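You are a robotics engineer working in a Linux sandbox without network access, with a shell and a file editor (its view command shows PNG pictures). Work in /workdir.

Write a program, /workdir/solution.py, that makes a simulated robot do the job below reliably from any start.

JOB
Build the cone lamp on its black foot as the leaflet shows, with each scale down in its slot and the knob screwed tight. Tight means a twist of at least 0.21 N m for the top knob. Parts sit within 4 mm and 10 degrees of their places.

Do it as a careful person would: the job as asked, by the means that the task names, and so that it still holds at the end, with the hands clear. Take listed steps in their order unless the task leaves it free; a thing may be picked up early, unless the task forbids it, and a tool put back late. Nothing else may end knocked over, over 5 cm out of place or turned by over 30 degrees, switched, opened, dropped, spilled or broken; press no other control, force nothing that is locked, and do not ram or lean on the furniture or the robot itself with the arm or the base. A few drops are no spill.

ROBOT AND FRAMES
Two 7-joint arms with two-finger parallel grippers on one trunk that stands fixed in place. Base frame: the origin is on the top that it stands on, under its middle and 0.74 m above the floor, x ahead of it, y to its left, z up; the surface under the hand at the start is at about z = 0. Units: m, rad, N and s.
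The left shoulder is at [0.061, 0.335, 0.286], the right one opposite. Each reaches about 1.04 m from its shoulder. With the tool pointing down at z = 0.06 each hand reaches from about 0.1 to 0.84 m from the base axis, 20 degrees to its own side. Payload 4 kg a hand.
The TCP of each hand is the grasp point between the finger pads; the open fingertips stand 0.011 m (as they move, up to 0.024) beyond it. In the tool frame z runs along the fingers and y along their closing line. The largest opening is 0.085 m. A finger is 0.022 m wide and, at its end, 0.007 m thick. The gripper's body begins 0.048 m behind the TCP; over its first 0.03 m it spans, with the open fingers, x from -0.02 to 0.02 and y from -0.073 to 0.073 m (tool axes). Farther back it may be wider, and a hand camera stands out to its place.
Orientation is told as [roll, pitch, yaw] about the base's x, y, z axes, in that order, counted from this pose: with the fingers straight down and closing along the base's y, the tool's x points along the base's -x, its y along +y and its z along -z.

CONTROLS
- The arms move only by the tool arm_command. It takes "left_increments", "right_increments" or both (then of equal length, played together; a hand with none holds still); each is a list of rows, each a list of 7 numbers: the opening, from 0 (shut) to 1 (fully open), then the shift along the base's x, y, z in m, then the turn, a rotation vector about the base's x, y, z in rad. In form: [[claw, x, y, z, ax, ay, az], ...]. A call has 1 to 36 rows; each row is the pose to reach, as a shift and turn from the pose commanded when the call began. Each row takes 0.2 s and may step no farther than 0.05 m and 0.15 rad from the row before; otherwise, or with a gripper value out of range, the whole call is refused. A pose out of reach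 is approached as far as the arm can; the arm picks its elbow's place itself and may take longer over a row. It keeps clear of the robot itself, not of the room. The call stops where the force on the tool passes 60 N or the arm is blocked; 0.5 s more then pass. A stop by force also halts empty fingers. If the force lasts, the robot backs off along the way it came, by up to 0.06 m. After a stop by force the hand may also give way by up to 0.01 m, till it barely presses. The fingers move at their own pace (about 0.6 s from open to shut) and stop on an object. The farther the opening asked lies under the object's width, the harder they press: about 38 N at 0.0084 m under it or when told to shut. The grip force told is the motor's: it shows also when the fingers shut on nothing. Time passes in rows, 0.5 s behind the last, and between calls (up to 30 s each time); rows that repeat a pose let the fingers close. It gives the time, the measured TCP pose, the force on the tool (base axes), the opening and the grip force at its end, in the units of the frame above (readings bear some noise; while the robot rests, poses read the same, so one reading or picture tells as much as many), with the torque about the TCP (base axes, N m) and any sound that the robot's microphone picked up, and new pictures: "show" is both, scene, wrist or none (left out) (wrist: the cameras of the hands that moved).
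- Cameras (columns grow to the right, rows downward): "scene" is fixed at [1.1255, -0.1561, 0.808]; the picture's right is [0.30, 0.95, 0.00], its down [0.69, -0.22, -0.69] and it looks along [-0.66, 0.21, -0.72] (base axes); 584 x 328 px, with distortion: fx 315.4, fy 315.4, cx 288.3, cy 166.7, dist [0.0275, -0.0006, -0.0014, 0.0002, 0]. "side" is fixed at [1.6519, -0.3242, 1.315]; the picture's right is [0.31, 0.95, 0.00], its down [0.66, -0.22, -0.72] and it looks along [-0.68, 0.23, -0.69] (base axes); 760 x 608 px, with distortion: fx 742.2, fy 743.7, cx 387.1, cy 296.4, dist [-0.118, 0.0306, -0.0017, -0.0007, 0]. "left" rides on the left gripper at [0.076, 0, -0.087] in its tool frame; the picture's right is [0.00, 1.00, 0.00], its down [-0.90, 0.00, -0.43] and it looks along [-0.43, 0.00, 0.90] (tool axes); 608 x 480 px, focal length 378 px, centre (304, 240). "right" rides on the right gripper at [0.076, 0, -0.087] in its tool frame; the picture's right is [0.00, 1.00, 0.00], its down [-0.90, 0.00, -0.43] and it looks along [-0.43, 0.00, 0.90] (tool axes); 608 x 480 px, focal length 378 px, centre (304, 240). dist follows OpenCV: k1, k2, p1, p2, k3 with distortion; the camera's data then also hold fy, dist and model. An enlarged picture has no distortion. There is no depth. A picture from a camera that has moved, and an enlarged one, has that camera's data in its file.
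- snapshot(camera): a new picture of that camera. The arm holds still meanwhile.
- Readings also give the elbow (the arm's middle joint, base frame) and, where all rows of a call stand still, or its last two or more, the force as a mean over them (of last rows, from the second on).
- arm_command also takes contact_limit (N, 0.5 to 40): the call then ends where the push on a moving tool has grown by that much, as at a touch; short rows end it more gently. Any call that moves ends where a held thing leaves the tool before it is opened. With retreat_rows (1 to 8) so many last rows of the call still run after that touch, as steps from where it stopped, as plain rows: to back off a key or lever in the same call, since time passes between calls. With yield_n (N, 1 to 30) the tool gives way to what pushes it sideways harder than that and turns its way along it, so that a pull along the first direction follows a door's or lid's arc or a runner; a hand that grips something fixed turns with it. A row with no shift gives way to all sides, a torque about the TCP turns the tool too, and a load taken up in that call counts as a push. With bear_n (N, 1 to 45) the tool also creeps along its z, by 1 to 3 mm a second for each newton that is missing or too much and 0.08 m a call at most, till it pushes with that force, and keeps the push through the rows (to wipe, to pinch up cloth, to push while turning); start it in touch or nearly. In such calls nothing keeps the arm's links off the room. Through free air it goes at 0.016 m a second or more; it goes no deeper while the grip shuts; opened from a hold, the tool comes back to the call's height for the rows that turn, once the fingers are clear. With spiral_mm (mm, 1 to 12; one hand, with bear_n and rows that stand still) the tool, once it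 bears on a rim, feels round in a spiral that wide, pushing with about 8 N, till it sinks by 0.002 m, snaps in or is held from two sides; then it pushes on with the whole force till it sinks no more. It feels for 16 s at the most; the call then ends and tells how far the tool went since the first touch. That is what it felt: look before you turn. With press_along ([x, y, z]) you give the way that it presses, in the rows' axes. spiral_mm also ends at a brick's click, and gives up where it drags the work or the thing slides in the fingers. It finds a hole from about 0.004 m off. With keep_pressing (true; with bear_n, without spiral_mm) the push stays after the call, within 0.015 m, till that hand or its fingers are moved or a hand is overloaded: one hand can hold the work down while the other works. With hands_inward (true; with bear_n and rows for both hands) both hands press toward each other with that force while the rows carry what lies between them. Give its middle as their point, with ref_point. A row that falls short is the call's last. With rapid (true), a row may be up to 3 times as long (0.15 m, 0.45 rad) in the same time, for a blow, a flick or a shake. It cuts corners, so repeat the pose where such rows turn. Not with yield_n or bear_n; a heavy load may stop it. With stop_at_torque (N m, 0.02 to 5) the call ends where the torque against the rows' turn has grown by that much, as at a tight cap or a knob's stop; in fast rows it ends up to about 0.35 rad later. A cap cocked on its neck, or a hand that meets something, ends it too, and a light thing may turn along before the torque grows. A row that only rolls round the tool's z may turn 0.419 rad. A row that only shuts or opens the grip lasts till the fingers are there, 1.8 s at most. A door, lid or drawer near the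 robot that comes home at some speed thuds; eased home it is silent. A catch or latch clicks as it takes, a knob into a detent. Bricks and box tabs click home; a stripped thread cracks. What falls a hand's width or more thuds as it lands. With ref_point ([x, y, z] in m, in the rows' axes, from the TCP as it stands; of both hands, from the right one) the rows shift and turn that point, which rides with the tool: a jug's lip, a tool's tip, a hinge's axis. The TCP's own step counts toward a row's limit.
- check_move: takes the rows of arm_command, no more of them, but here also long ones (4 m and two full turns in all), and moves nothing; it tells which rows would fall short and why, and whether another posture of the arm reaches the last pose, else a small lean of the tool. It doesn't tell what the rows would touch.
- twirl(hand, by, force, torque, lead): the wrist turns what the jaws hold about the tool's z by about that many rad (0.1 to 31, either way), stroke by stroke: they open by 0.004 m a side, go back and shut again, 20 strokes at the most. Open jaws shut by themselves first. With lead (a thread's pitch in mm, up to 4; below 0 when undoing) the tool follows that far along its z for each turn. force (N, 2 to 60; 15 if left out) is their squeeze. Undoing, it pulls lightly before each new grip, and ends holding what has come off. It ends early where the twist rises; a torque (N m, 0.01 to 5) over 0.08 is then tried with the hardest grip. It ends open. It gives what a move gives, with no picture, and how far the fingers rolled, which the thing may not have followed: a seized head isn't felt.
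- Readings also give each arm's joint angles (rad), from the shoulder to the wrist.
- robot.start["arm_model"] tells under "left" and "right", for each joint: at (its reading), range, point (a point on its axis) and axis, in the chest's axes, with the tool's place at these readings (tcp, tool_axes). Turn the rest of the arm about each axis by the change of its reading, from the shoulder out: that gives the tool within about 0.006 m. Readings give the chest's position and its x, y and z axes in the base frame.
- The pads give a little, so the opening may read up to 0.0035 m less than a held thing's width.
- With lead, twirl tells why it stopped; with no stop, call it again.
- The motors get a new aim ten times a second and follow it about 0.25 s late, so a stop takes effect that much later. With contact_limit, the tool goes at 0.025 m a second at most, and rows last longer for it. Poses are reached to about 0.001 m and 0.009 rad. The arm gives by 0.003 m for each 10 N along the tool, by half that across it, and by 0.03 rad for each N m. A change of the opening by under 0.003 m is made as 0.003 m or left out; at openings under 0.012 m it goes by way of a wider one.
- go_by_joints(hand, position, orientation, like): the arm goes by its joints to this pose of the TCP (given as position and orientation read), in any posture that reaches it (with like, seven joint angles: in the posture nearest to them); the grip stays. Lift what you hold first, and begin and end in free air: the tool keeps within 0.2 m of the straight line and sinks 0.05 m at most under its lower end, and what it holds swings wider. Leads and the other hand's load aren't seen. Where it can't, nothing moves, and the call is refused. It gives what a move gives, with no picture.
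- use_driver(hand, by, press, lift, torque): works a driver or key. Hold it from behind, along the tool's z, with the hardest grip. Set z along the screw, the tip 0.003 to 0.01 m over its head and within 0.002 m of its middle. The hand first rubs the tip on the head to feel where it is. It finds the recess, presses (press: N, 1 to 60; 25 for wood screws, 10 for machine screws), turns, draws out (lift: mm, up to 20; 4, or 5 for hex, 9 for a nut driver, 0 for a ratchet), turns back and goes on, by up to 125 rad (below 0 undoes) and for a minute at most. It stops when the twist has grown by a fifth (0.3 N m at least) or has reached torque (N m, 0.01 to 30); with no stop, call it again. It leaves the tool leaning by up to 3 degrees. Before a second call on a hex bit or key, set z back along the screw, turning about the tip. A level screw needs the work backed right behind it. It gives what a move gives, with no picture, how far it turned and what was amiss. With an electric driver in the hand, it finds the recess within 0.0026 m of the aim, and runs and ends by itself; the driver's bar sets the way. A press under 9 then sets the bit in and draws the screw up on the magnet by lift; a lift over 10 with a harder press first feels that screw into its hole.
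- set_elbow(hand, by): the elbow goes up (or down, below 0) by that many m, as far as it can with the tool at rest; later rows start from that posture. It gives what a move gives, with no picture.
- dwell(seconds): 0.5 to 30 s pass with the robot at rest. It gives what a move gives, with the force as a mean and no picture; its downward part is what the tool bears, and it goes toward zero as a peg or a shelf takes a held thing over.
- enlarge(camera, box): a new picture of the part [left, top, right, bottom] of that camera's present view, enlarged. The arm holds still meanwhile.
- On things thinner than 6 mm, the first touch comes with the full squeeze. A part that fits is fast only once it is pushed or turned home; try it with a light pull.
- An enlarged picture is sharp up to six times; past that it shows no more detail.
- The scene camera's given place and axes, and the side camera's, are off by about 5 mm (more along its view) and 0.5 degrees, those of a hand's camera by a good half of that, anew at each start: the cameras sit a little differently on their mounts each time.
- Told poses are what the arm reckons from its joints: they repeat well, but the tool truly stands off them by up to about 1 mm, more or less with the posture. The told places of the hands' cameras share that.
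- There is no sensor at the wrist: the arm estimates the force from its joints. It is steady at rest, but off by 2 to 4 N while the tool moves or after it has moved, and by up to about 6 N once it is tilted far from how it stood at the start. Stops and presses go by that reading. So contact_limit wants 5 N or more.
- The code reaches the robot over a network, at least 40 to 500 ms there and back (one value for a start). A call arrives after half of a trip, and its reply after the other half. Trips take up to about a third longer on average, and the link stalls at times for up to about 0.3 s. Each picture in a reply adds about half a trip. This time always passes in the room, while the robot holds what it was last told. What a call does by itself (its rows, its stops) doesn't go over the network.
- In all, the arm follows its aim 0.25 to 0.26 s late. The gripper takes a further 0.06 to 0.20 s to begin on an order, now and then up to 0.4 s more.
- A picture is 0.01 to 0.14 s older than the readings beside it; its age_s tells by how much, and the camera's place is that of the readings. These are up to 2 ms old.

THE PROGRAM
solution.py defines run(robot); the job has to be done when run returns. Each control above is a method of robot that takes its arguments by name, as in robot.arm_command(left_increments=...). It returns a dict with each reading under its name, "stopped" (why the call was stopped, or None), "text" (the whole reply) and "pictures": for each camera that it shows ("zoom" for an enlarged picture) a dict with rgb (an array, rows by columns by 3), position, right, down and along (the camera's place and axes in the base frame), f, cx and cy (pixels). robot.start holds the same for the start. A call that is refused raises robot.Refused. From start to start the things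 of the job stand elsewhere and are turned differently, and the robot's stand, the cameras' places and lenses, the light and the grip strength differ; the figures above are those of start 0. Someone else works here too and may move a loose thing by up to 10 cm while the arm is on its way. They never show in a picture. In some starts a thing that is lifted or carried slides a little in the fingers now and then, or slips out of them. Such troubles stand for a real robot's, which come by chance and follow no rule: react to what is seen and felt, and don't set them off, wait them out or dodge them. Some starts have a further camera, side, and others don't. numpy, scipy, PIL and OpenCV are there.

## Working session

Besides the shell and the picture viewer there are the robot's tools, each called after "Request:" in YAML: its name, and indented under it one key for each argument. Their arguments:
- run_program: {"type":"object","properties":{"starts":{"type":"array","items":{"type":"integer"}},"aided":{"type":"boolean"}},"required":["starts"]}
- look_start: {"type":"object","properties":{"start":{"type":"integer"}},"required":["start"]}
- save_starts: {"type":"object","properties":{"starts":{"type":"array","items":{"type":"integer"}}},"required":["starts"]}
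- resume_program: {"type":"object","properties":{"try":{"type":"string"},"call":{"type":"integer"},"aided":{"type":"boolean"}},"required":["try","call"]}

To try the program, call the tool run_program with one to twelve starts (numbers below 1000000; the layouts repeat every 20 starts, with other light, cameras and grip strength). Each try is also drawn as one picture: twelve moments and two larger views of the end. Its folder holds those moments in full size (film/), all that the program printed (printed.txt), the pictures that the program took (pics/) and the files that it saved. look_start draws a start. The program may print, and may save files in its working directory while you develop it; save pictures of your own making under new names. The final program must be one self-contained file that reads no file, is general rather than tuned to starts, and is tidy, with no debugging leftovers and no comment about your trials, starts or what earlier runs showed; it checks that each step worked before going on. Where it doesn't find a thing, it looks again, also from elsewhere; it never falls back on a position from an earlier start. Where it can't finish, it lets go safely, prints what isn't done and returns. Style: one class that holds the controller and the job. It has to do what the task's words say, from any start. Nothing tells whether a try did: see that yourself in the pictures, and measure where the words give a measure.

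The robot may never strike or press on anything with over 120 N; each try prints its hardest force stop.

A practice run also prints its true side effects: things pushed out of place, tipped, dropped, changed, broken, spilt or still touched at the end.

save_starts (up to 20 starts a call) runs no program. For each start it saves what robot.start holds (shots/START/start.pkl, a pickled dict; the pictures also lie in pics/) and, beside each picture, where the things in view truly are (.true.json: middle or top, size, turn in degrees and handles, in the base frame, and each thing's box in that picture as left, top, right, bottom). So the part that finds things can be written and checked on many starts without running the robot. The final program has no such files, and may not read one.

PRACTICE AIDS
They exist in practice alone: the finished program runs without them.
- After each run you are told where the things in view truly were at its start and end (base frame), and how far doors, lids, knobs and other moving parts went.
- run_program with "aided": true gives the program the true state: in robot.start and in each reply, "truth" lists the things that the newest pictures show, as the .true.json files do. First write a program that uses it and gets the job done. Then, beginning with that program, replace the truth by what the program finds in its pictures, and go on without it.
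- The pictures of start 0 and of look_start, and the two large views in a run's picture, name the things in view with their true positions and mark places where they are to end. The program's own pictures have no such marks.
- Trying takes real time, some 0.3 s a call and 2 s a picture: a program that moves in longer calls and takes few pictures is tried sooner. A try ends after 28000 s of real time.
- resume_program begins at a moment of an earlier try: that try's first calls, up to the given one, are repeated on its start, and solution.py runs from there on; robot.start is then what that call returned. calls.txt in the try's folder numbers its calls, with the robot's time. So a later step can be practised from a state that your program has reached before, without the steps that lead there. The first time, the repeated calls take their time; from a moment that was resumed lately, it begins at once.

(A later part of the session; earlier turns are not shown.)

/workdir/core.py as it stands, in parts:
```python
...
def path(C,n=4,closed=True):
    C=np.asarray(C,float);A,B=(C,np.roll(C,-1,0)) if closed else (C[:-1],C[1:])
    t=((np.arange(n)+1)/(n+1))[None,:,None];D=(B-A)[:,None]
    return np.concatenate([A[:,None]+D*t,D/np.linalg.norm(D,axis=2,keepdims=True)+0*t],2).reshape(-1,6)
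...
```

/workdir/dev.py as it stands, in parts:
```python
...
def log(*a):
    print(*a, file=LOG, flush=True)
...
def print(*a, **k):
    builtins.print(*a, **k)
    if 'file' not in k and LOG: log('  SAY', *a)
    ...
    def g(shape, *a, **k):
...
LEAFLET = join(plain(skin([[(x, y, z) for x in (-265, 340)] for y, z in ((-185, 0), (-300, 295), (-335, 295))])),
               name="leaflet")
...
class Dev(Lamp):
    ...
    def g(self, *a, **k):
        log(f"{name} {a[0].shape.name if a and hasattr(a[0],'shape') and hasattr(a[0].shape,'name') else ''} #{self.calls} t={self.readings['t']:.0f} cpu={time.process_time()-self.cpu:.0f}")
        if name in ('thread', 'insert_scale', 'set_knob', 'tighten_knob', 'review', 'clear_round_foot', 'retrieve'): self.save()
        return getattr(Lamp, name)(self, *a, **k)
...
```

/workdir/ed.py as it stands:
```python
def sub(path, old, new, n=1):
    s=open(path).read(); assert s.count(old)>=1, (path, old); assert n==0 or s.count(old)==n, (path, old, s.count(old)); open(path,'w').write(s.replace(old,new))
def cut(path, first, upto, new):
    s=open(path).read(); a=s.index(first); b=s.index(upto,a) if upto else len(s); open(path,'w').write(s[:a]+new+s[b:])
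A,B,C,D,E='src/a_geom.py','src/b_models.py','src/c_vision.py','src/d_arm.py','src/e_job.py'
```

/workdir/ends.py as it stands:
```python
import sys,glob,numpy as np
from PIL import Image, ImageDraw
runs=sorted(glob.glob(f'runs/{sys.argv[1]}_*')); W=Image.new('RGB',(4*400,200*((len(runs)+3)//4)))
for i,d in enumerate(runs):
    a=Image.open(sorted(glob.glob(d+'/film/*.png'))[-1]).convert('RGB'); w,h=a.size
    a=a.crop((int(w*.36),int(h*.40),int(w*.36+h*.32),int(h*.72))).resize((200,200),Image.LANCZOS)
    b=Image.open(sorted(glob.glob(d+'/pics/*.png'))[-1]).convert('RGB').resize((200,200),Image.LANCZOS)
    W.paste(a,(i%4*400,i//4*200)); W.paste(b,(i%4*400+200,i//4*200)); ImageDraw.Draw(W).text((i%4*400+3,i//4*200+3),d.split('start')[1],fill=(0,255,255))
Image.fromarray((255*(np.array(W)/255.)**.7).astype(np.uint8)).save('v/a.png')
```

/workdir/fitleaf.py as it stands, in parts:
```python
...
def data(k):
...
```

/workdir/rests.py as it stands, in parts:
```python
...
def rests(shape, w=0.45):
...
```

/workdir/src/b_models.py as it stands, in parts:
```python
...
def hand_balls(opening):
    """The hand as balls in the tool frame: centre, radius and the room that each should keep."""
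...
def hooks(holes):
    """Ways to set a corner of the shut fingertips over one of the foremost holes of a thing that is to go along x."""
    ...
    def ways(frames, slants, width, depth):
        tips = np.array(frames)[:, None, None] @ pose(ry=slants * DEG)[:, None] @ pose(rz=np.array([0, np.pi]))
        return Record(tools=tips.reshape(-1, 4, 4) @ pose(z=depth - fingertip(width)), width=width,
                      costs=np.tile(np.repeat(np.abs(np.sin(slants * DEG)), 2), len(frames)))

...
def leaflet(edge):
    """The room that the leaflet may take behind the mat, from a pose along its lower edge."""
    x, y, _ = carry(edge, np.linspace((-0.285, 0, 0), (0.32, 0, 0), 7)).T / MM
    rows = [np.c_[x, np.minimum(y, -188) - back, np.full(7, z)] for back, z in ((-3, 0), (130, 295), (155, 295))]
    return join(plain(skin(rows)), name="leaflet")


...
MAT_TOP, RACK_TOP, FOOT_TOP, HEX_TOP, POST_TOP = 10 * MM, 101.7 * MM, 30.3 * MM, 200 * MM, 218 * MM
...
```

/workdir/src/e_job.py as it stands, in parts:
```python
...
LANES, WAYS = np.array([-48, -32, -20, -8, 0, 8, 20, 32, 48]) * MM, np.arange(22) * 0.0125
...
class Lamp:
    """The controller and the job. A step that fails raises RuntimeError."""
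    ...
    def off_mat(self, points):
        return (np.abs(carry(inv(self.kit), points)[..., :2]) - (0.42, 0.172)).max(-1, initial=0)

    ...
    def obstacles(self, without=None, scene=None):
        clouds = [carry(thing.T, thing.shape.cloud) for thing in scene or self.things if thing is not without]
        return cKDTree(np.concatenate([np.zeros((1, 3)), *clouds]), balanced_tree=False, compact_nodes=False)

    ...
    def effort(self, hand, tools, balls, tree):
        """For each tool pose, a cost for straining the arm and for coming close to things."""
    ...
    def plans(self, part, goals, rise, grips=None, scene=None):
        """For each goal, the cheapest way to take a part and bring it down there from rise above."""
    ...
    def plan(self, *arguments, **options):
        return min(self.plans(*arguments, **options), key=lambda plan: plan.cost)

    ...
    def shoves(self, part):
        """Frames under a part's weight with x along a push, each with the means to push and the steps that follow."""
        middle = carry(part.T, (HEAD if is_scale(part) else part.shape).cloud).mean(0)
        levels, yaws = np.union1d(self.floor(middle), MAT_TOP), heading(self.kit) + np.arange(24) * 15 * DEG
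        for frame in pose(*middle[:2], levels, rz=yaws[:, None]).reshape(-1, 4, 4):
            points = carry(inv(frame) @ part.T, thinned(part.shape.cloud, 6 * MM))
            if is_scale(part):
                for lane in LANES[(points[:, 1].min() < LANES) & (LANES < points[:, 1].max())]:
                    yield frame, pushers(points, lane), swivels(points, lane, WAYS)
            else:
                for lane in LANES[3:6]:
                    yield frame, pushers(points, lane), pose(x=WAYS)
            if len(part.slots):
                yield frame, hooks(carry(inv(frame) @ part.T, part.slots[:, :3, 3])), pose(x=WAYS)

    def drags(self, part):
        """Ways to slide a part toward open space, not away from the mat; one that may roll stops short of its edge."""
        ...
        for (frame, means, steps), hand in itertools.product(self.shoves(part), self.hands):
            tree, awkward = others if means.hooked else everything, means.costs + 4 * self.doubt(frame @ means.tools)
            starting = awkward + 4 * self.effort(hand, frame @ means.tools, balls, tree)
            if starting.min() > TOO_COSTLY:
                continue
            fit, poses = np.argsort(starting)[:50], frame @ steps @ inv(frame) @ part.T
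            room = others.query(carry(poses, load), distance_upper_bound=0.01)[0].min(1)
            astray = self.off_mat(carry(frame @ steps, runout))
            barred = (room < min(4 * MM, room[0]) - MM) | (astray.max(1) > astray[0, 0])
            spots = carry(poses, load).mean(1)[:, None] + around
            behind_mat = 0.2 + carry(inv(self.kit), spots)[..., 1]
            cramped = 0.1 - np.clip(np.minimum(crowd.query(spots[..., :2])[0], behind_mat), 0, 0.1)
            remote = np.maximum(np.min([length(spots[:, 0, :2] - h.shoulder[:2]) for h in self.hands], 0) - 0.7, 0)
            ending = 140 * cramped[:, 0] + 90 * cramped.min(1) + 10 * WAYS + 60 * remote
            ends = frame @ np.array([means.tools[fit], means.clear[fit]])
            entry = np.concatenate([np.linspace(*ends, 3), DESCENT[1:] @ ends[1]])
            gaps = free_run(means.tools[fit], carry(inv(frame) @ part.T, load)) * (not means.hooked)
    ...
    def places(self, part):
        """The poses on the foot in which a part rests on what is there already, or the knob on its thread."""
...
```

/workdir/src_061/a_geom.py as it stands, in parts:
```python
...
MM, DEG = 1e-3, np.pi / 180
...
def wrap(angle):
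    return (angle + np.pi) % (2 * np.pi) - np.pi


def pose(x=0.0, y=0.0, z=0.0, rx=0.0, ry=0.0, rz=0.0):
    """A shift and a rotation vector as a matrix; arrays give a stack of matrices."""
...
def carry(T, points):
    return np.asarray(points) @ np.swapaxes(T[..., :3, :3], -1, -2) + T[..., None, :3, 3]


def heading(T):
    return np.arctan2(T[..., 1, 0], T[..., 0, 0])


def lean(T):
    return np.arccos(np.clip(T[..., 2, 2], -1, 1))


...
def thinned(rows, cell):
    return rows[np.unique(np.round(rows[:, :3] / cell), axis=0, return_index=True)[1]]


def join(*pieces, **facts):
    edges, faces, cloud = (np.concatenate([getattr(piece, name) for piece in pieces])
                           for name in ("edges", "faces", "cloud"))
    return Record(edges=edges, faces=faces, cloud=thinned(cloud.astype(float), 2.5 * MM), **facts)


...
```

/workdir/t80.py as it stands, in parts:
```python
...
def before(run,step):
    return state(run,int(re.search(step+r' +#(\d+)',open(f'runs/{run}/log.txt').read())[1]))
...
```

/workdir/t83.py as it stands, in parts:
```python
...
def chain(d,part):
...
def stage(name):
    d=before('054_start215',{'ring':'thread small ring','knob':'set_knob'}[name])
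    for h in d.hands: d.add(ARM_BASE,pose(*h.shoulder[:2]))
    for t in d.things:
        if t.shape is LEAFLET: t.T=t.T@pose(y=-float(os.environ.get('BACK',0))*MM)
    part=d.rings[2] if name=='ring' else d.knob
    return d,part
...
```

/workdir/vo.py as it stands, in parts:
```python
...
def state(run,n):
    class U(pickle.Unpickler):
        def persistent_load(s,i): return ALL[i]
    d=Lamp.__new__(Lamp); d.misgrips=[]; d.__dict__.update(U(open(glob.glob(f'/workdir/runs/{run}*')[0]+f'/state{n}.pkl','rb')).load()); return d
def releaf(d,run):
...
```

```bash
cd /workdir; grep -v "^    \(refine\|locate\)" runs/064_start275/log.txt | cut -c1-190 | head -70
```

```text
thread small ring #0 t=810 cpu=0
search small ring #0 t=810 cpu=0
    detect small ring v16 [ 307.4 -113.7    3.1] yaw 46.0 lean 5.8 share 0.53 n 90
    tumbled small ring v20 [ 305. -113.   22.] [42. 53.  0.] weight 0.66 share 0.77 n 937
    detect small ring v20 [ 307.3 -114.9    4.7] yaw 47.4 lean 6.8 share 0.40 n 382
   proof small ring [ 304.9 -112.6   22.6] yaw 41.9 lean 52.5 kit [[ -35.1 -194.9   22.6]] moved 0.9 0.82
   plan small ring at [ 304.9 -112.6   22.6] yaw 41.9 lean 52.5: right cost 79.0 tool lean 27 lift [16.6 14.6 50.4] posture [-0.9  0.6  1.6]
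set_aside small ring #53 t=909 cpu=19
   plan small ring at [ 304.9 -112.6   22.6] yaw 41.9 lean 52.5: right cost 79.8 tool lean 25 lift [-0.5 21.1 56.2] posture [-0.3  0.9 -2.3]
   plan small ring at [ 304.9 -112.6   22.6] yaw 41.9 lean 52.5: right cost 78.8 tool lean 27 lift [16.6 14.6 50.4] posture [-0.9  0.6  1.6]
drag small ring #53 t=909 cpu=23
   drags 37rH way [-36.  10.] tilt 35 to [ -71. -185.] yaw 42
    feel #62 True off [0.4 0.9 1.2] F [1.5 0.2 7.8] M [ 3.6 -0.2  0.7]
search small ring #63 t=957 cpu=58
    detect small ring v26 [ 308.9 -113.4    7.4] yaw 55.4 lean 0.4 share 0.38 n 107
   proof small ring [ 305.6 -117.1   19.2] yaw 47.9 lean 42.7 kit [[ -31.5 -197.7   19.2]] moved 2.7 0.81
   plan small ring at [ 305.6 -117.1   19.2] yaw 47.9 lean 42.7: right cost 94.3 tool lean 19 lift [12.4 13.3 51.9] posture [-0.5  0.6 -2.1]
set_aside small ring #88 t=999 cpu=60
   plan small ring at [ 305.6 -117.1   19.2] yaw 47.9 lean 42.7: right cost 94.4 tool lean 19 lift [12.4 13.3 51.9] posture [-0.5  0.6 -2.1]
   plan small ring at [ 305.6 -117.1   19.2] yaw 47.9 lean 42.7: right cost 94.2 tool lean 19 lift [12.4 13.3 51.9] posture [-0.5  0.6 -2.1]
drag small ring #88 t=999 cpu=64
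   drags none
uncover small ring #88 t=999 cpu=87
search small ring #88 t=999 cpu=89
    detect small ring v31 [360.4 106.2  12.1] yaw 1.3 lean 2.0 share 0.37 n 122
   proof small ring [ 305.6 -117.1   19.3] yaw 47.6 lean 42.4 kit [[ -31.5 -197.6   19.3]] moved 1.4 0.79
  SAY Trying again: there is no way to bring the small ring to its place.
thread small ring #117 t=1073 cpu=90
   plan small ring at [ 305.6 -117.1   19.3] yaw 47.6 lean 42.4: right cost 94.2 tool lean 20 lift [12.2 13.3 52. ] posture [-0.5  0.6 -2.1]
set_aside small ring #117 t=1073 cpu=91
   plan small ring at [ 305.6 -117.1   19.3] yaw 47.6 lean 42.4: right cost 94.4 tool lean 20 lift [12.2 13.3 52. ] posture [-0.5  0.6 -2.1]
   plan small ring at [ 305.6 -117.1   19.3] yaw 47.6 lean 42.4: right cost 94.2 tool lean 20 lift [12.2 13.3 52. ] posture [-0.5  0.6 -2.1]
drag small ring #117 t=1073 cpu=95
   drags none
uncover small ring #117 t=1073 cpu=118
search small ring #117 t=1073 cpu=120
    detect small ring v36 [ 309.  -113.1    7.1] yaw 55.7 lean 0.2 share 0.40 n 107
   proof small ring [ 305.5 -117.    19.2] yaw 47.9 lean 42.5 kit [[ -31.6 -197.6   19.2]] moved 1.8 0.80
  SAY Trying again: there is no way to bring the small ring to its place.
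thread small ring #146 t=1146 cpu=121
   plan small ring at [ 305.5 -117.    19.2] yaw 47.9 lean 42.5: right cost 94.1 tool lean 19 lift [12.3 13.3 51.9] posture [-0.5  0.6 -2.1]
set_aside small ring #146 t=1146 cpu=123
   plan small ring at [ 305.5 -117.    19.2] yaw 47.9 lean 42.5: right cost 94.2 tool lean 19 lift [12.3 13.3 51.9] posture [-0.5  0.6 -2.1]
   plan small ring at [ 305.5 -117.    19.2] yaw 47.9 lean 42.5: right cost 94.0 tool lean 19 lift [12.3 13.3 51.9] posture [-0.5  0.6 -2.1]
drag small ring #146 t=1146 cpu=126
   drags none
uncover small ring #146 t=1146 cpu=150
search small ring #146 t=1146 cpu=151
    detect small ring v41 [ 309.2 -113.2    7.6] yaw 54.2 lean 0.2 share 0.39 n 106
   proof small ring [ 305.8 -117.    19.5] yaw 47.7 lean 42.9 kit [[ -31.4 -197.4   19.5]] moved 1.1 0.81
  SAY Trying again: there is no way to bring the small ring to its place.
thread small ring #175 t=1218 cpu=152
   plan small ring at [ 305.8 -117.    19.5] yaw 47.7 lean 42.9: right cost 95.0 tool lean 19 lift [12.6 13.2 51.9] posture [-0.5  0.6 -2.1]
set_aside small ring #175 t=1218 cpu=154
   plan small ring at [ 305.8 -117.    19.5] yaw 47.7 lean 42.9: right cost 95.1 tool lean 19 lift [12.6 13.2 51.9] posture [-0.5  0.6 -2.1]
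   plan small ring at [ 305.8 -117.    19.5] yaw 47.7 lean 42.9: right cost 94.9 tool lean 19 lift [12.6 13.2 51.9] posture [-0.5  0.6 -2.1]
drag small ring #175 t=1218 cpu=157
   drags none
uncover small ring #175 t=1218 cpu=181
search small ring #175 t=1218 cpu=183
    detect small ring v46 [ 308.9 -113.5    7.2] yaw 55.2 lean 0.3 share 0.39 n 104
   proof small ring [ 305.6 -117.1   18.9] yaw 47.6 lean 41.9 kit [[ -31.6 -197.6   18.9]] moved 1.6 0.80
Traceback (most recent call last):
  File "solution.py", line 1988, in run
    try: MAIN(d)
         ~~~~^^^
  File "solution.py", line 2026, in MAIN
    d.attempt(d.thread,part,tries=4)
    ~~~~~~~~~^^^^^^^^^^^^^^^^^^^^^^^
  File "solution.py", line 1681, in attempt
```

```bash
cd /workdir; python - <<'E'
from ed import *
sub(E,'''            if len(part.slots):
                yield frame, hooks(''','''            if len(part.slots) and lean(part.T) < 20 * DEG:
                yield frame, hooks(''')
E
cat > t87.py <<'E'
from t83 import *
def job(n):
    d=state('064_start275',n); part=d.rings[2]; d.misgrips=[]
    balls,everything=hand_balls(0),d.obstacles(); out=[]
    for (frame,means,steps),hand in itertools.product(d.shoves(part),d.hands[1:]):
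        a=round(wrap(heading(frame)-heading(d.kit))/DEG)
        if means.hooked or abs(a) not in (0,180) or frame[2,3]==0: continue
        e=d.effort(hand,frame@means.tools,balls,everything); T=frame@means.tools[e.argmin()]
        c=carry(T,balls[:,:3]); g,i=everything.query(c); g-=balls[:,3]; k=np.argmin(g/balls[:,4])
        room=d.obstacles(part).query(carry(frame@steps@inv(frame)@part.T,thinned(part.shape.cloud,6*MM)))[0].min(1)
        out.append(f"{a} {e.min():.1f} n {(e<8).sum()} tilt {180-lean(T)/DEG:.0f} ball {(balls[k,:4]*1000).round()} gap {g[k]*1000:.1f} {(carry(inv(d.kit),everything.data[i[k]])[0]*1000).round()} room {(room[:8]*1000).round(1)} astray {d.off_mat(carry(frame@steps[:3],[(0,0,0),(.04,0,0)])).ravel()*1000}")
    D=sorted(d.drags(part),key=lambda c:c.cost)
    out.append(str([(round(b.cost),b.hand.name[0],(b.ways[-1][:3,3]@d.kit[:3,:3]*1000)[:2].round().tolist()) for b in D[:8]]))
    return '\n'.join(out)
with mp.Pool(2) as p: print('\n\n'.join(p.map(job,(53,88))))
E
time python t87.py
```

```text
0 66.3 n 0 tilt 25 ball [-7.  4. 21.  4.] gap -1.1 [ -95. -193.   18.] room [0.4 0.5 0.9 0.9 0.8 1.1 0.9 1. ] astray [19.17 19.17 19.17 19.17 19.17 19.17]
0 5.8 n 2 tilt 25 ball [ 7.  4. 14.  4.] gap 0.0 [ -95. -197.   28.] room [0.4 0.5 0.9 0.9 0.8 1.1 0.9 1. ] astray [19.17 19.17 19.17 19.17 19.17 19.17]
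0 3.8 n 7 tilt 14 ball [  7. -55. -64.   7.] gap 0.7 [ -54. -231.  101.] room [0.4 0.5 0.9 0.9 0.8 1.1 0.9 1. ] astray [19.17 19.17 19.17 19.17 19.17 19.17]
-180 0.6 n 11 tilt 0 ball [-42.  14. -95.  17.] gap 6.9 [   3. -243.  120.] room [0.4 0.4 0.3 0.3 0.3 0.3 0.3 0.4] astray [19.17 19.17 19.17 19.17 19.17 19.17]
-180 2.3 n 2 tilt 25 ball [  7. -55. -64.   7.] gap 1.6 [  31. -114.   93.] room [0.4 0.4 0.3 0.3 0.3 0.3 0.3 0.4] astray [19.17 19.17 19.17 19.17 19.17 19.17]
-180 63.8 n 0 tilt 25 ball [-6.  8.  6.  7.] gap -2.6 [  31. -207.   37.] room [0.4 0.4 0.3 0.3 0.3 0.3 0.3 0.4] astray [19.17 19.17 19.17 19.17 19.17 19.17]
[]

0 73.7 n 0 tilt 25 ball [-7. -4. 21.  4.] gap -1.7 [ -95. -193.   18.] room [0.5 0.9 1.6 1.3 0.8 0.9 0.7 0.8] astray [22.43 22.43 22.43 22.43 22.43 22.43]
0 61.0 n 0 tilt 25 ball [ 7.  4. 14.  4.] gap -1.3 [ -79. -197.   28.] room [0.5 0.9 1.6 1.3 0.8 0.9 0.7 0.8] astray [22.43 22.43 22.43 22.43 22.43 22.43]
0 3.3 n 2 tilt 25 ball [-42.  14. -95.  17.] gap 3.1 [-140. -102.   95.] room [0.5 0.9 1.6 1.3 0.8 0.9 0.7 0.8] astray [22.43 22.43 22.43 22.43 22.43 22.43]
-180 2.9 n 7 tilt 14 ball [  7.  55. -64.   7.] gap 1.3 [   7. -126.  106.] room [0.5 0.4 0.4 0.8 0.7 0.8 0.8 0.8] astray [22.43 22.43 22.43 22.43 22.43 22.43]
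-180 1.3 n 5 tilt 45 ball [-7.  4. 21.  4.] gap 0.7 [  28. -203.   28.] room [0.5 0.4 0.4 0.8 0.7 0.8 0.8 0.8] astray [22.43 22.43 22.43 22.43 22.43 22.43]
-180 61.6 n 0 tilt 62 ball [-6. -8.  6.  7.] gap -2.0 [  47. -204.   28.] room [0.5 0.4 0.4 0.8 0.7 0.8 0.8 0.8] astray [22.43 22.43 22.43 22.43 22.43 22.43]
[]
real	0m17.579s
user	0m30.408s
sys	0m0.223s
```

```bash
cd /workdir; python - <<'E'
from ed import *
sub(E,'(astray.max(1) > astray[0, 0])','(astray.max(1) > astray[0, 0] + MM)')
E
cat > t87.py <<'E'
from t83 import *
import vo
def job(n):
    d=state('064_start275',n); part=d.rings[2]; d.misgrips=[]; vo.TOO_COSTLY=300
    D=sorted(d.drags(part),key=lambda c:c.cost)
    return str([(round(b.cost),b.hand.name[0],(b.ways[-1][:3,3]@d.kit[:3,:3]*1000)[:2].round().tolist(),round(180-lean(b.ends[0])/DEG)) for b in D[:12]])
with mp.Pool(2) as p: print('\n\n'.join(p.map(job,(53,88))))
E
time python t87.py
```

```text
[(43, 'r', [45.0, -0.0], 14), (44, 'l', [45.0, -0.0], 14), (254, 'r', [70.0, 0.0], 14), (254, 'l', [70.0, 0.0], 14), (254, 'r', [57.0, 0.0], 14), (255, 'l', [57.0, 0.0], 14), (256, 'l', [94.0, 0.0], 14), (256, 'r', [94.0, 0.0], 14), (261, 'l', [42.0, -0.0], 25), (262, 'r', [42.0, -0.0], 25), (274, 'r', [98.0, -0.0], 14), (274, 'l', [98.0, -0.0], 14)]

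[(259, 'l', [-58.0, 0.0], 14), (259, 'r', [-58.0, 0.0], 14), (259, 'l', [-70.0, 0.0], 14), (259, 'r', [-70.0, 0.0], 14), (265, 'r', [-83.0, 0.0], 14), (265, 'l', [-83.0, 0.0], 14), (266, 'r', [-95.0, 0.0], 14), (266, 'r', [-108.0, 0.0], 14), (266, 'l', [-95.0, 0.0], 14), (266, 'l', [-108.0, 0.0], 14), (266, 'r', [-120.0, 0.0], 14), (267, 'l', [-120.0, 0.0], 14)]
real	0m32.611s
user	1m1.338s
sys	0m0.176s
```

```bash
cd /workdir; cat > t88.py <<'E'
from t83 import *
import t83,vo
EDGES=[(-243,-1),(-209,6),(-197,0),(-243,-7),(-191,-1),(-236,9),(-223,-8),(-211,-6),(-231,-9),(-207,0),(-205,1),(-213,-4),(-195,0),(-235,-7),(-199,-3),(-195,-2),(-223,-2),(-210,5),(-233,-8),(-205,4)]
L0=vo.LANES.copy()
def job(seed):
    rng=np.random.default_rng(seed); name=('ring','knob')[seed%2]; y0,a=EDGES[rng.integers(20)]; out=[]
    d,part=stage(name); rest=part.shape.rests[-1][0]; c=carry(rest,part.shape.cloud).mean(0)
    while True:
        x,y=rng.uniform(-170,60),rng.uniform(-160,-20)
        T=d.kit@pose(x*MM,y*MM,MAT_TOP,rz=rng.uniform(0,6.3))@pose(*-c[:2])@rest
        if d.obstacles(part).query(carry(T,part.shape.cloud))[0].min()>2*MM and np.hypot(x,y+40)>56: break
    for variant in range(3):
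        d,part=stage(name); part.T=T
        if variant:
            for t in d.things:
                if t.shape is LEAFLET: t.shape=leaflet(pose(.02,y0*MM,rz=a*DEG))
        plain=Lamp.shoves
        if variant<2:
            def shoves(part):
                n=0
                for s in plain(d,part):
                    n+=not s[1].hooked
                    if s[1].hooked or n%3==2: yield s
            d.shoves=shoves
        out.append(chain(d,part))
        if out[-1] in ('.','s','h') and variant: out.append(out[-1]); break
    return f'{name} ({x:.0f},{y:.0f}) edge {y0}: '+' '.join(out[:3])
with mp.Pool(2) as p:
    for r in p.imap(job,range(int(sys.argv[1]))): print(r,flush=True)
E
timeout 1500 python t88.py 30 > o88.txt 2>&1; cat o88.txt
```

```text
Still running in the background as job /tmp/bash_jobs.1000/48f40889b1b8 (pid 8202).
```

```bash
cd /workdir; cat > t89.py <<'E'
from t80 import *
import multiprocessing as mp
runs={}
for f in sorted(glob.glob('runs/0[345]*/log.txt')):
    r=f.split('/')[1]; s=open(f).read()
    if s[:6]=='survey' and int(r[:3])>=34 and 'set_knob' in s and os.path.exists(f'runs/{r}/v15.pkl'): runs[int(r.split('start')[1])%20]=r
def job(k):
    r=runs[k]; out=f'{k:2d} {r}'
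    for step,get in (('thread sleeve',lambda d:d.sleeve),('thread large ring',lambda d:d.rings[0]),('thread medium ring',lambda d:d.rings[1]),('thread small ring',lambda d:d.rings[2]),('set_knob',lambda d:d.knob),('insert_scale large ring',0),('insert_scale medium ring',1),('insert_scale small ring',2)):
        c=[]
        for new in (0,1):
            d=before(r,step)
            if new: releaf(d,r)
            if callable(get):
                P=d.places(get(d)); p=d.plan(get(d),d.foot.T@P,POST_TOP+.014-P[0,2,3]); c.append(np.array([p.cost]))
            else:
                ring=d.rings[get]; M=np.minimum([[p.cost for p in d.plans(s,ring.T@ring.slots,.02)] for s in d.scales[get]],100); c.append(M[linear_sum_assignment(M)])
        out+=f' | {c[0].max():.1f}'+(f'>{c[1].max():.1f}({c[1].sum()-c[0].sum():+.1f})' if abs(c[1]-c[0]).max()>.15 else '')
    return out
with mp.Pool(2) as p:
    for r in p.imap(job,sorted(runs)): print(r,flush=True)
E
cat o88.txt
```

```text
ring (-108,-154) edge -210: . . .
knob (49,-140) edge -207: . . .
ring (-101,-46) edge -223: uuX uuX uuX
knob (-116,-48) edge -223: X X X
ring (-130,-38) edge -199: uuX uuX uuX
knob (-158,-106) edge -235: pX pX pX
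ring (-91,-108) edge -231: u. H. H.
knob (-101,-38) edge -233: X X X
ring (57,-115) edge -199: . . .
knob (-104,-76) edge -231: X X X
ring (-122,-44) edge -195: uuX uuX uuX
knob (-136,-30) edge -197: X X p.
ring (48,-133) edge -195: . . .
knob (-152,-27) edge -210: X X X
ring (-87,-62) edge -243: uuX uuX uuX
knob (18,-112) edge -233: X pp. pp.
ring (-71,-147) edge -205: p. . .
knob (-133,-82) edge -199: X X p.
ring (-98,-57) edge -210: uuX uHpHH. uHpHH.
knob (43,-122) edge -213: p. p. p.
ring (-64,-143) edge -210: . . .
knob (-144,-26) edge -223: pX pX pX
ring (-124,-148) edge -195: . . .
knob (-22,-142) edge -243: X p. p.
```

```bash
cd /workdir; cat o88.txt | tail -60; cat t89.py; ls; diff -r src src_061 | head -200
```

```text
ring (-108,-154) edge -210: . . .
knob (49,-140) edge -207: . . .
ring (-101,-46) edge -223: uuX uuX uuX
knob (-116,-48) edge -223: X X X
ring (-130,-38) edge -199: uuX uuX uuX
knob (-158,-106) edge -235: pX pX pX
ring (-91,-108) edge -231: u. H. H.
knob (-101,-38) edge -233: X X X
ring (57,-115) edge -199: . . .
knob (-104,-76) edge -231: X X X
ring (-122,-44) edge -195: uuX uuX uuX
knob (-136,-30) edge -197: X X p.
ring (48,-133) edge -195: . . .
knob (-152,-27) edge -210: X X X
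ring (-87,-62) edge -243: uuX uuX uuX
knob (18,-112) edge -233: X pp. pp.
ring (-71,-147) edge -205: p. . .
knob (-133,-82) edge -199: X X p.
ring (-98,-57) edge -210: uuX uHpHH. uHpHH.
knob (43,-122) edge -213: p. p. p.
ring (-64,-143) edge -210: . . .
knob (-144,-26) edge -223: pX pX pX
ring (-124,-148) edge -195: . . .
knob (-22,-142) edge -243: X p. p.
ring (-150,-56) edge -211: uuX uHHpuX uHHpuX
knob (11,-143) edge -205: X ppp. p.
ring (-116,-151) edge -210: . . .
knob (-98,-143) edge -243: . . .
ring (-94,-45) edge -235: uuX uuX uuX
knob (-140,-157) edge -233: . . .
from t80 import *
import multiprocessing as mp
runs={}
for f in sorted(glob.glob('runs/0[345]*/log.txt')):
    r=f.split('/')[1]; s=open(f).read()
    if s[:6]=='survey' and int(r[:3])>=34 and 'set_knob' in s and os.path.exists(f'runs/{r}/v15.pkl'): runs[int(r.split('start')[1])%20]=r
def job(k):
    r=runs[k]; out=f'{k:2d} {r}'
    for step,get in (('thread sleeve',lambda d:d.sleeve),('thread large ring',lambda d:d.rings[0]),('thread medium ring',lambda d:d.rings[1]),('thread small ring',lambda d:d.rings[2]),('set_knob',lambda d:d.knob),('insert_scale large ring',0),('insert_scale medium ring',1),('insert_scale small ring',2)):
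        c=[]
        for new in (0,1):
            d=before(r,step)
            if new: releaf(d,r)
            if callable(get):
                P=d.places(get(d)); p=d.plan(get(d),d.foot.T@P,POST_TOP+.014-P[0,2,3]); c.append(np.array([p.cost]))
            else:
                ring=d.rings[get]; M=np.minimum([[p.cost for p in d.plans(s,ring.T@ring.slots,.02)] for s in d.scales[get]],100); c.append(M[linear_sum_assignment(M)])
        out+=f' | {c[0].max():.1f}'+(f'>{c[1].max():.1f}({c[1].sum()-c[0].sum():+.1f})' if abs(c[1]-c[0]).max()>.15 else '')
    return out
with mp.Pool(2) as p:
    for r in p.imap(job,sorted(runs)): print(r,flush=True)
build.sh
cal1.pkl
cal1.py
core.py
dev.py
devlib.py
dv.py
dv2.py
e1.py
e10.py
e11.py
e12.py
e2.py
e40.py
e41.py
e42.py
e43.py
e44.py
e45.py
e46.py
e50.py
e51.py
e52.py
e53.py
e54.py
e55.py
e56.py
e60.py
e61.py
e62.py
e63.py
e64.py
e65.py
e7.py
e74.py
e8.py
e9.py
ed.py
ends.py
episodes.pkl
final_038.py
final_053.py
final_056.py
final_061.py
fitleaf.py
grid.py
holds.pkl
inj.py
k1.py
k2.py
k3.py
kin.py
lastv.py
leafL.pkl
leafM.pkl
leafS.pkl
lg.py
m1.py
m2.py
m3.py
m4.py
mk.sh
mont.py
mounts.pkl
o1.txt
o2.txt
o88.txt
o_medium.txt
o_ring.txt
o_sleeve.txt
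off.py
p1.py
p2.py
p3.py
p4.py
pics
pics.py
pv.py
rect.py
rests.py
ring275.npy
runs
shots
sm.sh
sm2.sh
solution.py
src
src_024
src_029
src_032
src_036
src_038
src_047
src_050
src_052
src_056
src_059
src_061
st.py
start0
summ.py
t1.py
t10.py
t11.py
t12.py
t13.py
t14.py
t15.py
t16.py
t17.py
t18.py
t19.py
t2.py
t20.py
t21.py
t22.py
t23.py
t24.py
t25.py
t26.py
t27.py
t28.py
t29.py
t3.py
t30.py
t31.py
t32.py
t4.py
t40.py
t41.py
t42.py
t43.py
t44.py
t45.py
t46.py
t47.py
t48.py
t49.py
t5.py
t50.py
t51.py
t52.py
t6.py
t60.py
t61.py
t62.py
t63.py
t64.py
t65.py
t66.py
t67.py
t68.py
t7.py
t8.py
t80.py
t81.py
t82.py
t83.py
t84.py
t85.py
t86.py
t87.py
t88.py
t89.py
t9.py
tumb2_20_22.pkl
tumb2_21_29.pkl
tumb_20_22.pkl
tumb_21_29.pkl
v
vo.py
x1.py
x10.py
x11.py
x12.py
x13.py
x14.py
x15.py
x16.py
x17.py
x2.py
x20.py
x21.py
x3.py
x4.py
x5.py
x6.py
x7.py
x8.py
x9.py
diff -r src/b_models.py src_061/b_models.py
186,192d185
< def leaflet(edge):
<     """The room that the leaflet may take behind the mat, from a pose along its lower edge."""
<     x, y, _ = carry(edge, np.linspace((-0.285, 0, 0), (0.32, 0, 0), 7)).T / MM
<     rows = [np.c_[x, np.minimum(y, -188) - back, np.full(7, z)] for back, z in ((-3, 0), (130, 295), (155, 295))]
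<     return join(plain(skin(rows)), name="leaflet")
< 
< 
236a230,231
> LEAFLET = join(plain(skin([[(x, y, z) for x in (-265, 340)] for y, z in ((-185, 0), (-300, 295), (-335, 295))])),
>                name="leaflet")
diff -r src/c_vision.py src_061/c_vision.py
226,237d225
< def paper_edge(views, kit):
<     """The pose in the kit's frame along which the table turns from wood to paper; in doubt, one nearer to the mat."""
<     lines = pose(0.02, -0.225) @ spread(y=(0.044, 2 * MM), rz=(0.24, 0.02))
<     sides = [carry(kit @ lines, np.linspace((-0.1, y, 0), (0.1, y, 0))) for y in (-4 * MM, 4 * MM)]
<     scores = lines[:, 1, 3] / 2
<     for view in views:
<         blueness = np.log(view.root[..., 2] / view.root[..., 0])
<         paper, wood = (blueness[cells_of(view, project(view, side))] for side in sides)
<         scores += np.percentile(paper - wood, 30, axis=1)
<     return lines[scores.argmax()]
< 
< 
diff -r src/e_job.py src_061/e_job.py
247,248c247
<         levels, yaws = np.union1d(self.floor(middle), MAT_TOP), heading(self.kit) + np.arange(24) * 15 * DEG
<         for frame in pose(*middle[:2], levels, rz=yaws[:, None]).reshape(-1, 4, 4):
---
>         for frame in pose(*middle[:2], self.floor(middle), rz=heading(self.kit) + np.arange(24) * 15 * DEG):
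254,256c253,254
<                 for lane in LANES[3:6]:
<                     yield frame, pushers(points, lane), pose(x=WAYS)
<             if len(part.slots) and lean(part.T) < 20 * DEG:
---
>                 yield frame, pushers(points, 0), pose(x=WAYS)
>             if len(part.slots):
272c270
<             barred = (room < min(4 * MM, room[0]) - MM) | (astray.max(1) > astray[0, 0] + MM)
---
>             barred = (room < min(4 * MM, room[0]) - MM) | (astray.max(1) > astray[0, 0])
417c415
<         self.racks, self.scales, over_foot, give = [], [], views[-2:], (0.01, 0.01, 1e-3, 0.003, 0.003, 0.1)
---
>         self.racks, self.scales, give = [], [], (0.01, 0.01, 1e-3, 0.003, 0.003, 0.1)
426c424
<         for fixture in (leaflet(paper_edge(over_foot, self.kit)), PEG):
---
>         for fixture in (LEAFLET, PEG):
```

```bash
cd /workdir; cp final_061.py solution.py; python ends.py 062; timeout 560 python t89.py
```

```text
 0 054_start200 | 0.4 | 0.3 | 0.2 | 0.0 | 0.1 | 64.2>66.2(+3.5) | 1.7 | 0.5
 1 052_start161 | 0.4 | 0.3 | 0.2 | 0.0 | 0.2 | 64.8>66.1(+2.3) | 1.7 | 0.5
 2 047_start122 | 0.4 | 0.3 | 0.2 | 0.1 | 0.1 | 64.5>65.3(+1.4) | 1.8 | 0.5
 3 054_start203 | 0.4 | 0.3 | 0.2 | 0.0 | 0.2 | 64.5>66.5(+3.4) | 1.7 | 0.4
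 4 047_start124 | 0.4 | 0.3 | 0.2 | 0.0 | 0.1 | 63.9>64.3(+0.7) | 1.7 | 0.5
 5 052_start165 | 0.8 | 0.3 | 0.2 | 2.5 | 1.6 | 64.8>66.8(+3.4) | 1.7 | 0.4
 6 052_start166 | 0.8 | 0.3 | 0.2 | 1.1 | 0.0 | 64.7>66.5(+3.1) | 1.7 | 0.5
 7 054_start207 | 0.5 | 0.3 | 0.2 | 0.4 | 0.3 | 64.3>65.6(+2.2) | 1.7 | 0.5
 8 034_start48 | 0.4 | 0.3 | 0.2 | 0.0 | 0.1 | 64.4>66.2(+3.2) | 1.7 | 0.4
 9 054_start209 | 0.5>0.7(+0.2) | 0.3 | 0.2 | 1.0 | 0.0 | 64.3>65.5(+2.0) | 1.7 | 0.5multiprocessing.pool.RemoteTraceback: 
"""
Traceback (most recent call last):
  File "/workdir/t89.py", line 12, in job
    d=before(r,step)
  File "/workdir/t80.py", line 8, in before
    return state(run,int(re.search(step+r' +#(\d+)',open(f'runs/{run}/log.txt').read())[1]))
                         ~~~~~~~~~~~~~~~~~~~~~~~~~~~~~~~~~~~~~~~~~~~~~~~~~~~~~~~~~~~~~~^^^
TypeError: 'NoneType' object is not subscriptable
"""

The above exception was the direct cause of the following exception:

Traceback (most recent call last):
  File "/workdir/t89.py", line 21, in <module>
    for r in p.imap(job,sorted(runs)): print(r,flush=True)
             ~~~~~~^^^^^^^^^^^^^^^^^^
TypeError: 'NoneType' object is not subscriptable
```

View /workdir/v/a.png

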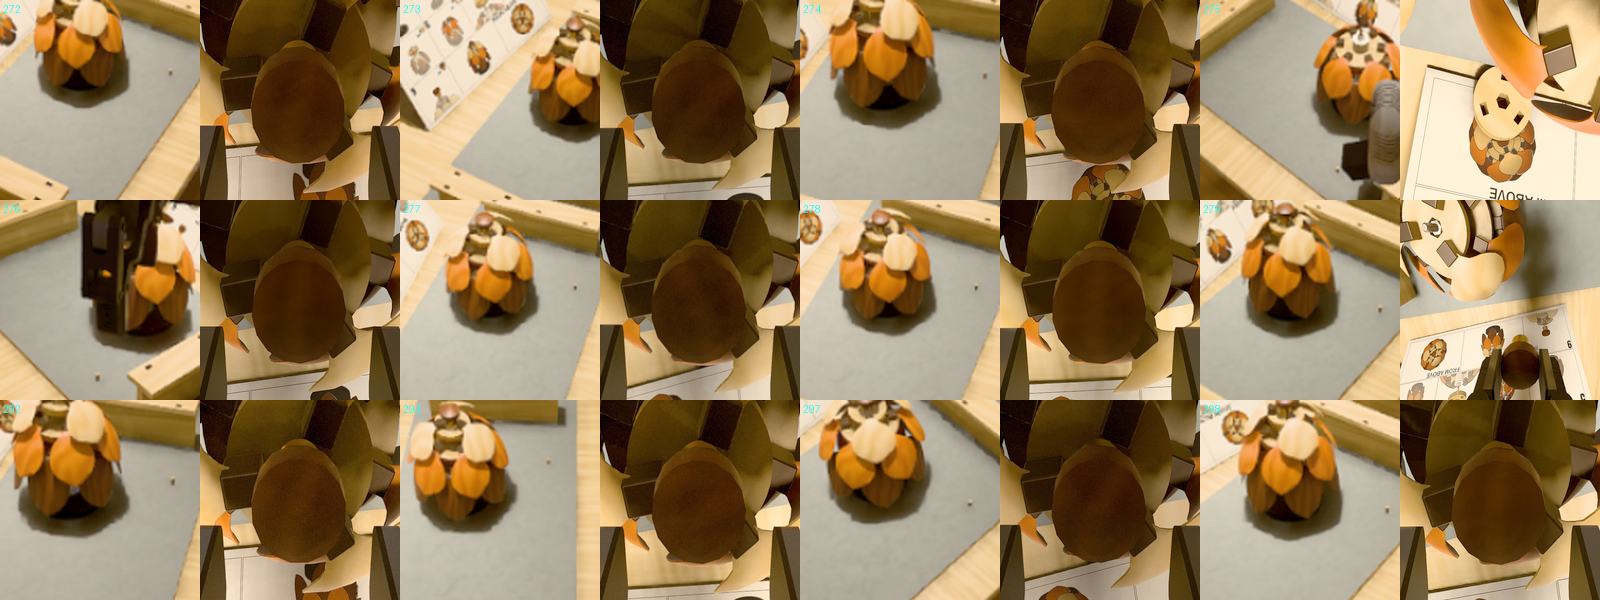

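```bash
cd /workdir; cat ends.py; ls runs/062_start279 runs/062_start279/film; cat runs/062_start279/printed.txt; tail -8 runs/062_start279/calls.txt | cut -c1-300; ls runs/062_start279/pics | tail
```

```text
import sys,glob,numpy as np
from PIL import Image, ImageDraw
runs=sorted(glob.glob(f'runs/{sys.argv[1]}_*')); W=Image.new('RGB',(4*400,200*((len(runs)+3)//4)))
for i,d in enumerate(runs):
    a=Image.open(sorted(glob.glob(d+'/film/*.png'))[-1]).convert('RGB'); w,h=a.size
    a=a.crop((int(w*.36),int(h*.40),int(w*.36+h*.32),int(h*.72))).resize((200,200),Image.LANCZOS)
    b=Image.open(sorted(glob.glob(d+'/pics/*.png'))[-1]).convert('RGB').resize((200,200),Image.LANCZOS)
    W.paste(a,(i%4*400,i//4*200)); W.paste(b,(i%4*400+200,i//4*200)); ImageDraw.Draw(W).text((i%4*400+3,i//4*200+3),d.split('start')[1],fill=(0,255,255))
Image.fromarray((255*(np.array(W)/255.)**.7).astype(np.uint8)).save('v/a.png')
runs/062_start279:
calls.txt
film
film.png
pics
printed.txt
solution.py

runs/062_start279/film:
00_0s.png
01_49s.png
02_96s.png
03_161s.png
04_254s.png
05_394s.png
06_634s.png
07_781s.png
08_964s.png
09_1192s.png
10_1477s.png
11_1809s.png
Trying again: the knob slipped out of the fingers.
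Trying again: the knob slipped out of the fingers.
The lamp is built and the knob is tight.
964 1798.1 s arm_command
965 1799.0 s arm_command
966 1802.2 s arm_command
967 1803.0 s arm_command
968 1803.1 s enlarge
969 1804.0 s arm_command
970 1807.8 s arm_command
971 1809.3 s arm_command
963_zoom.json
963_zoom.png
965_zoom.json
965_zoom.png
979_zoom.json
979_zoom.png
990_zoom.json
990_zoom.png
999_zoom.json
999_zoom.png
```

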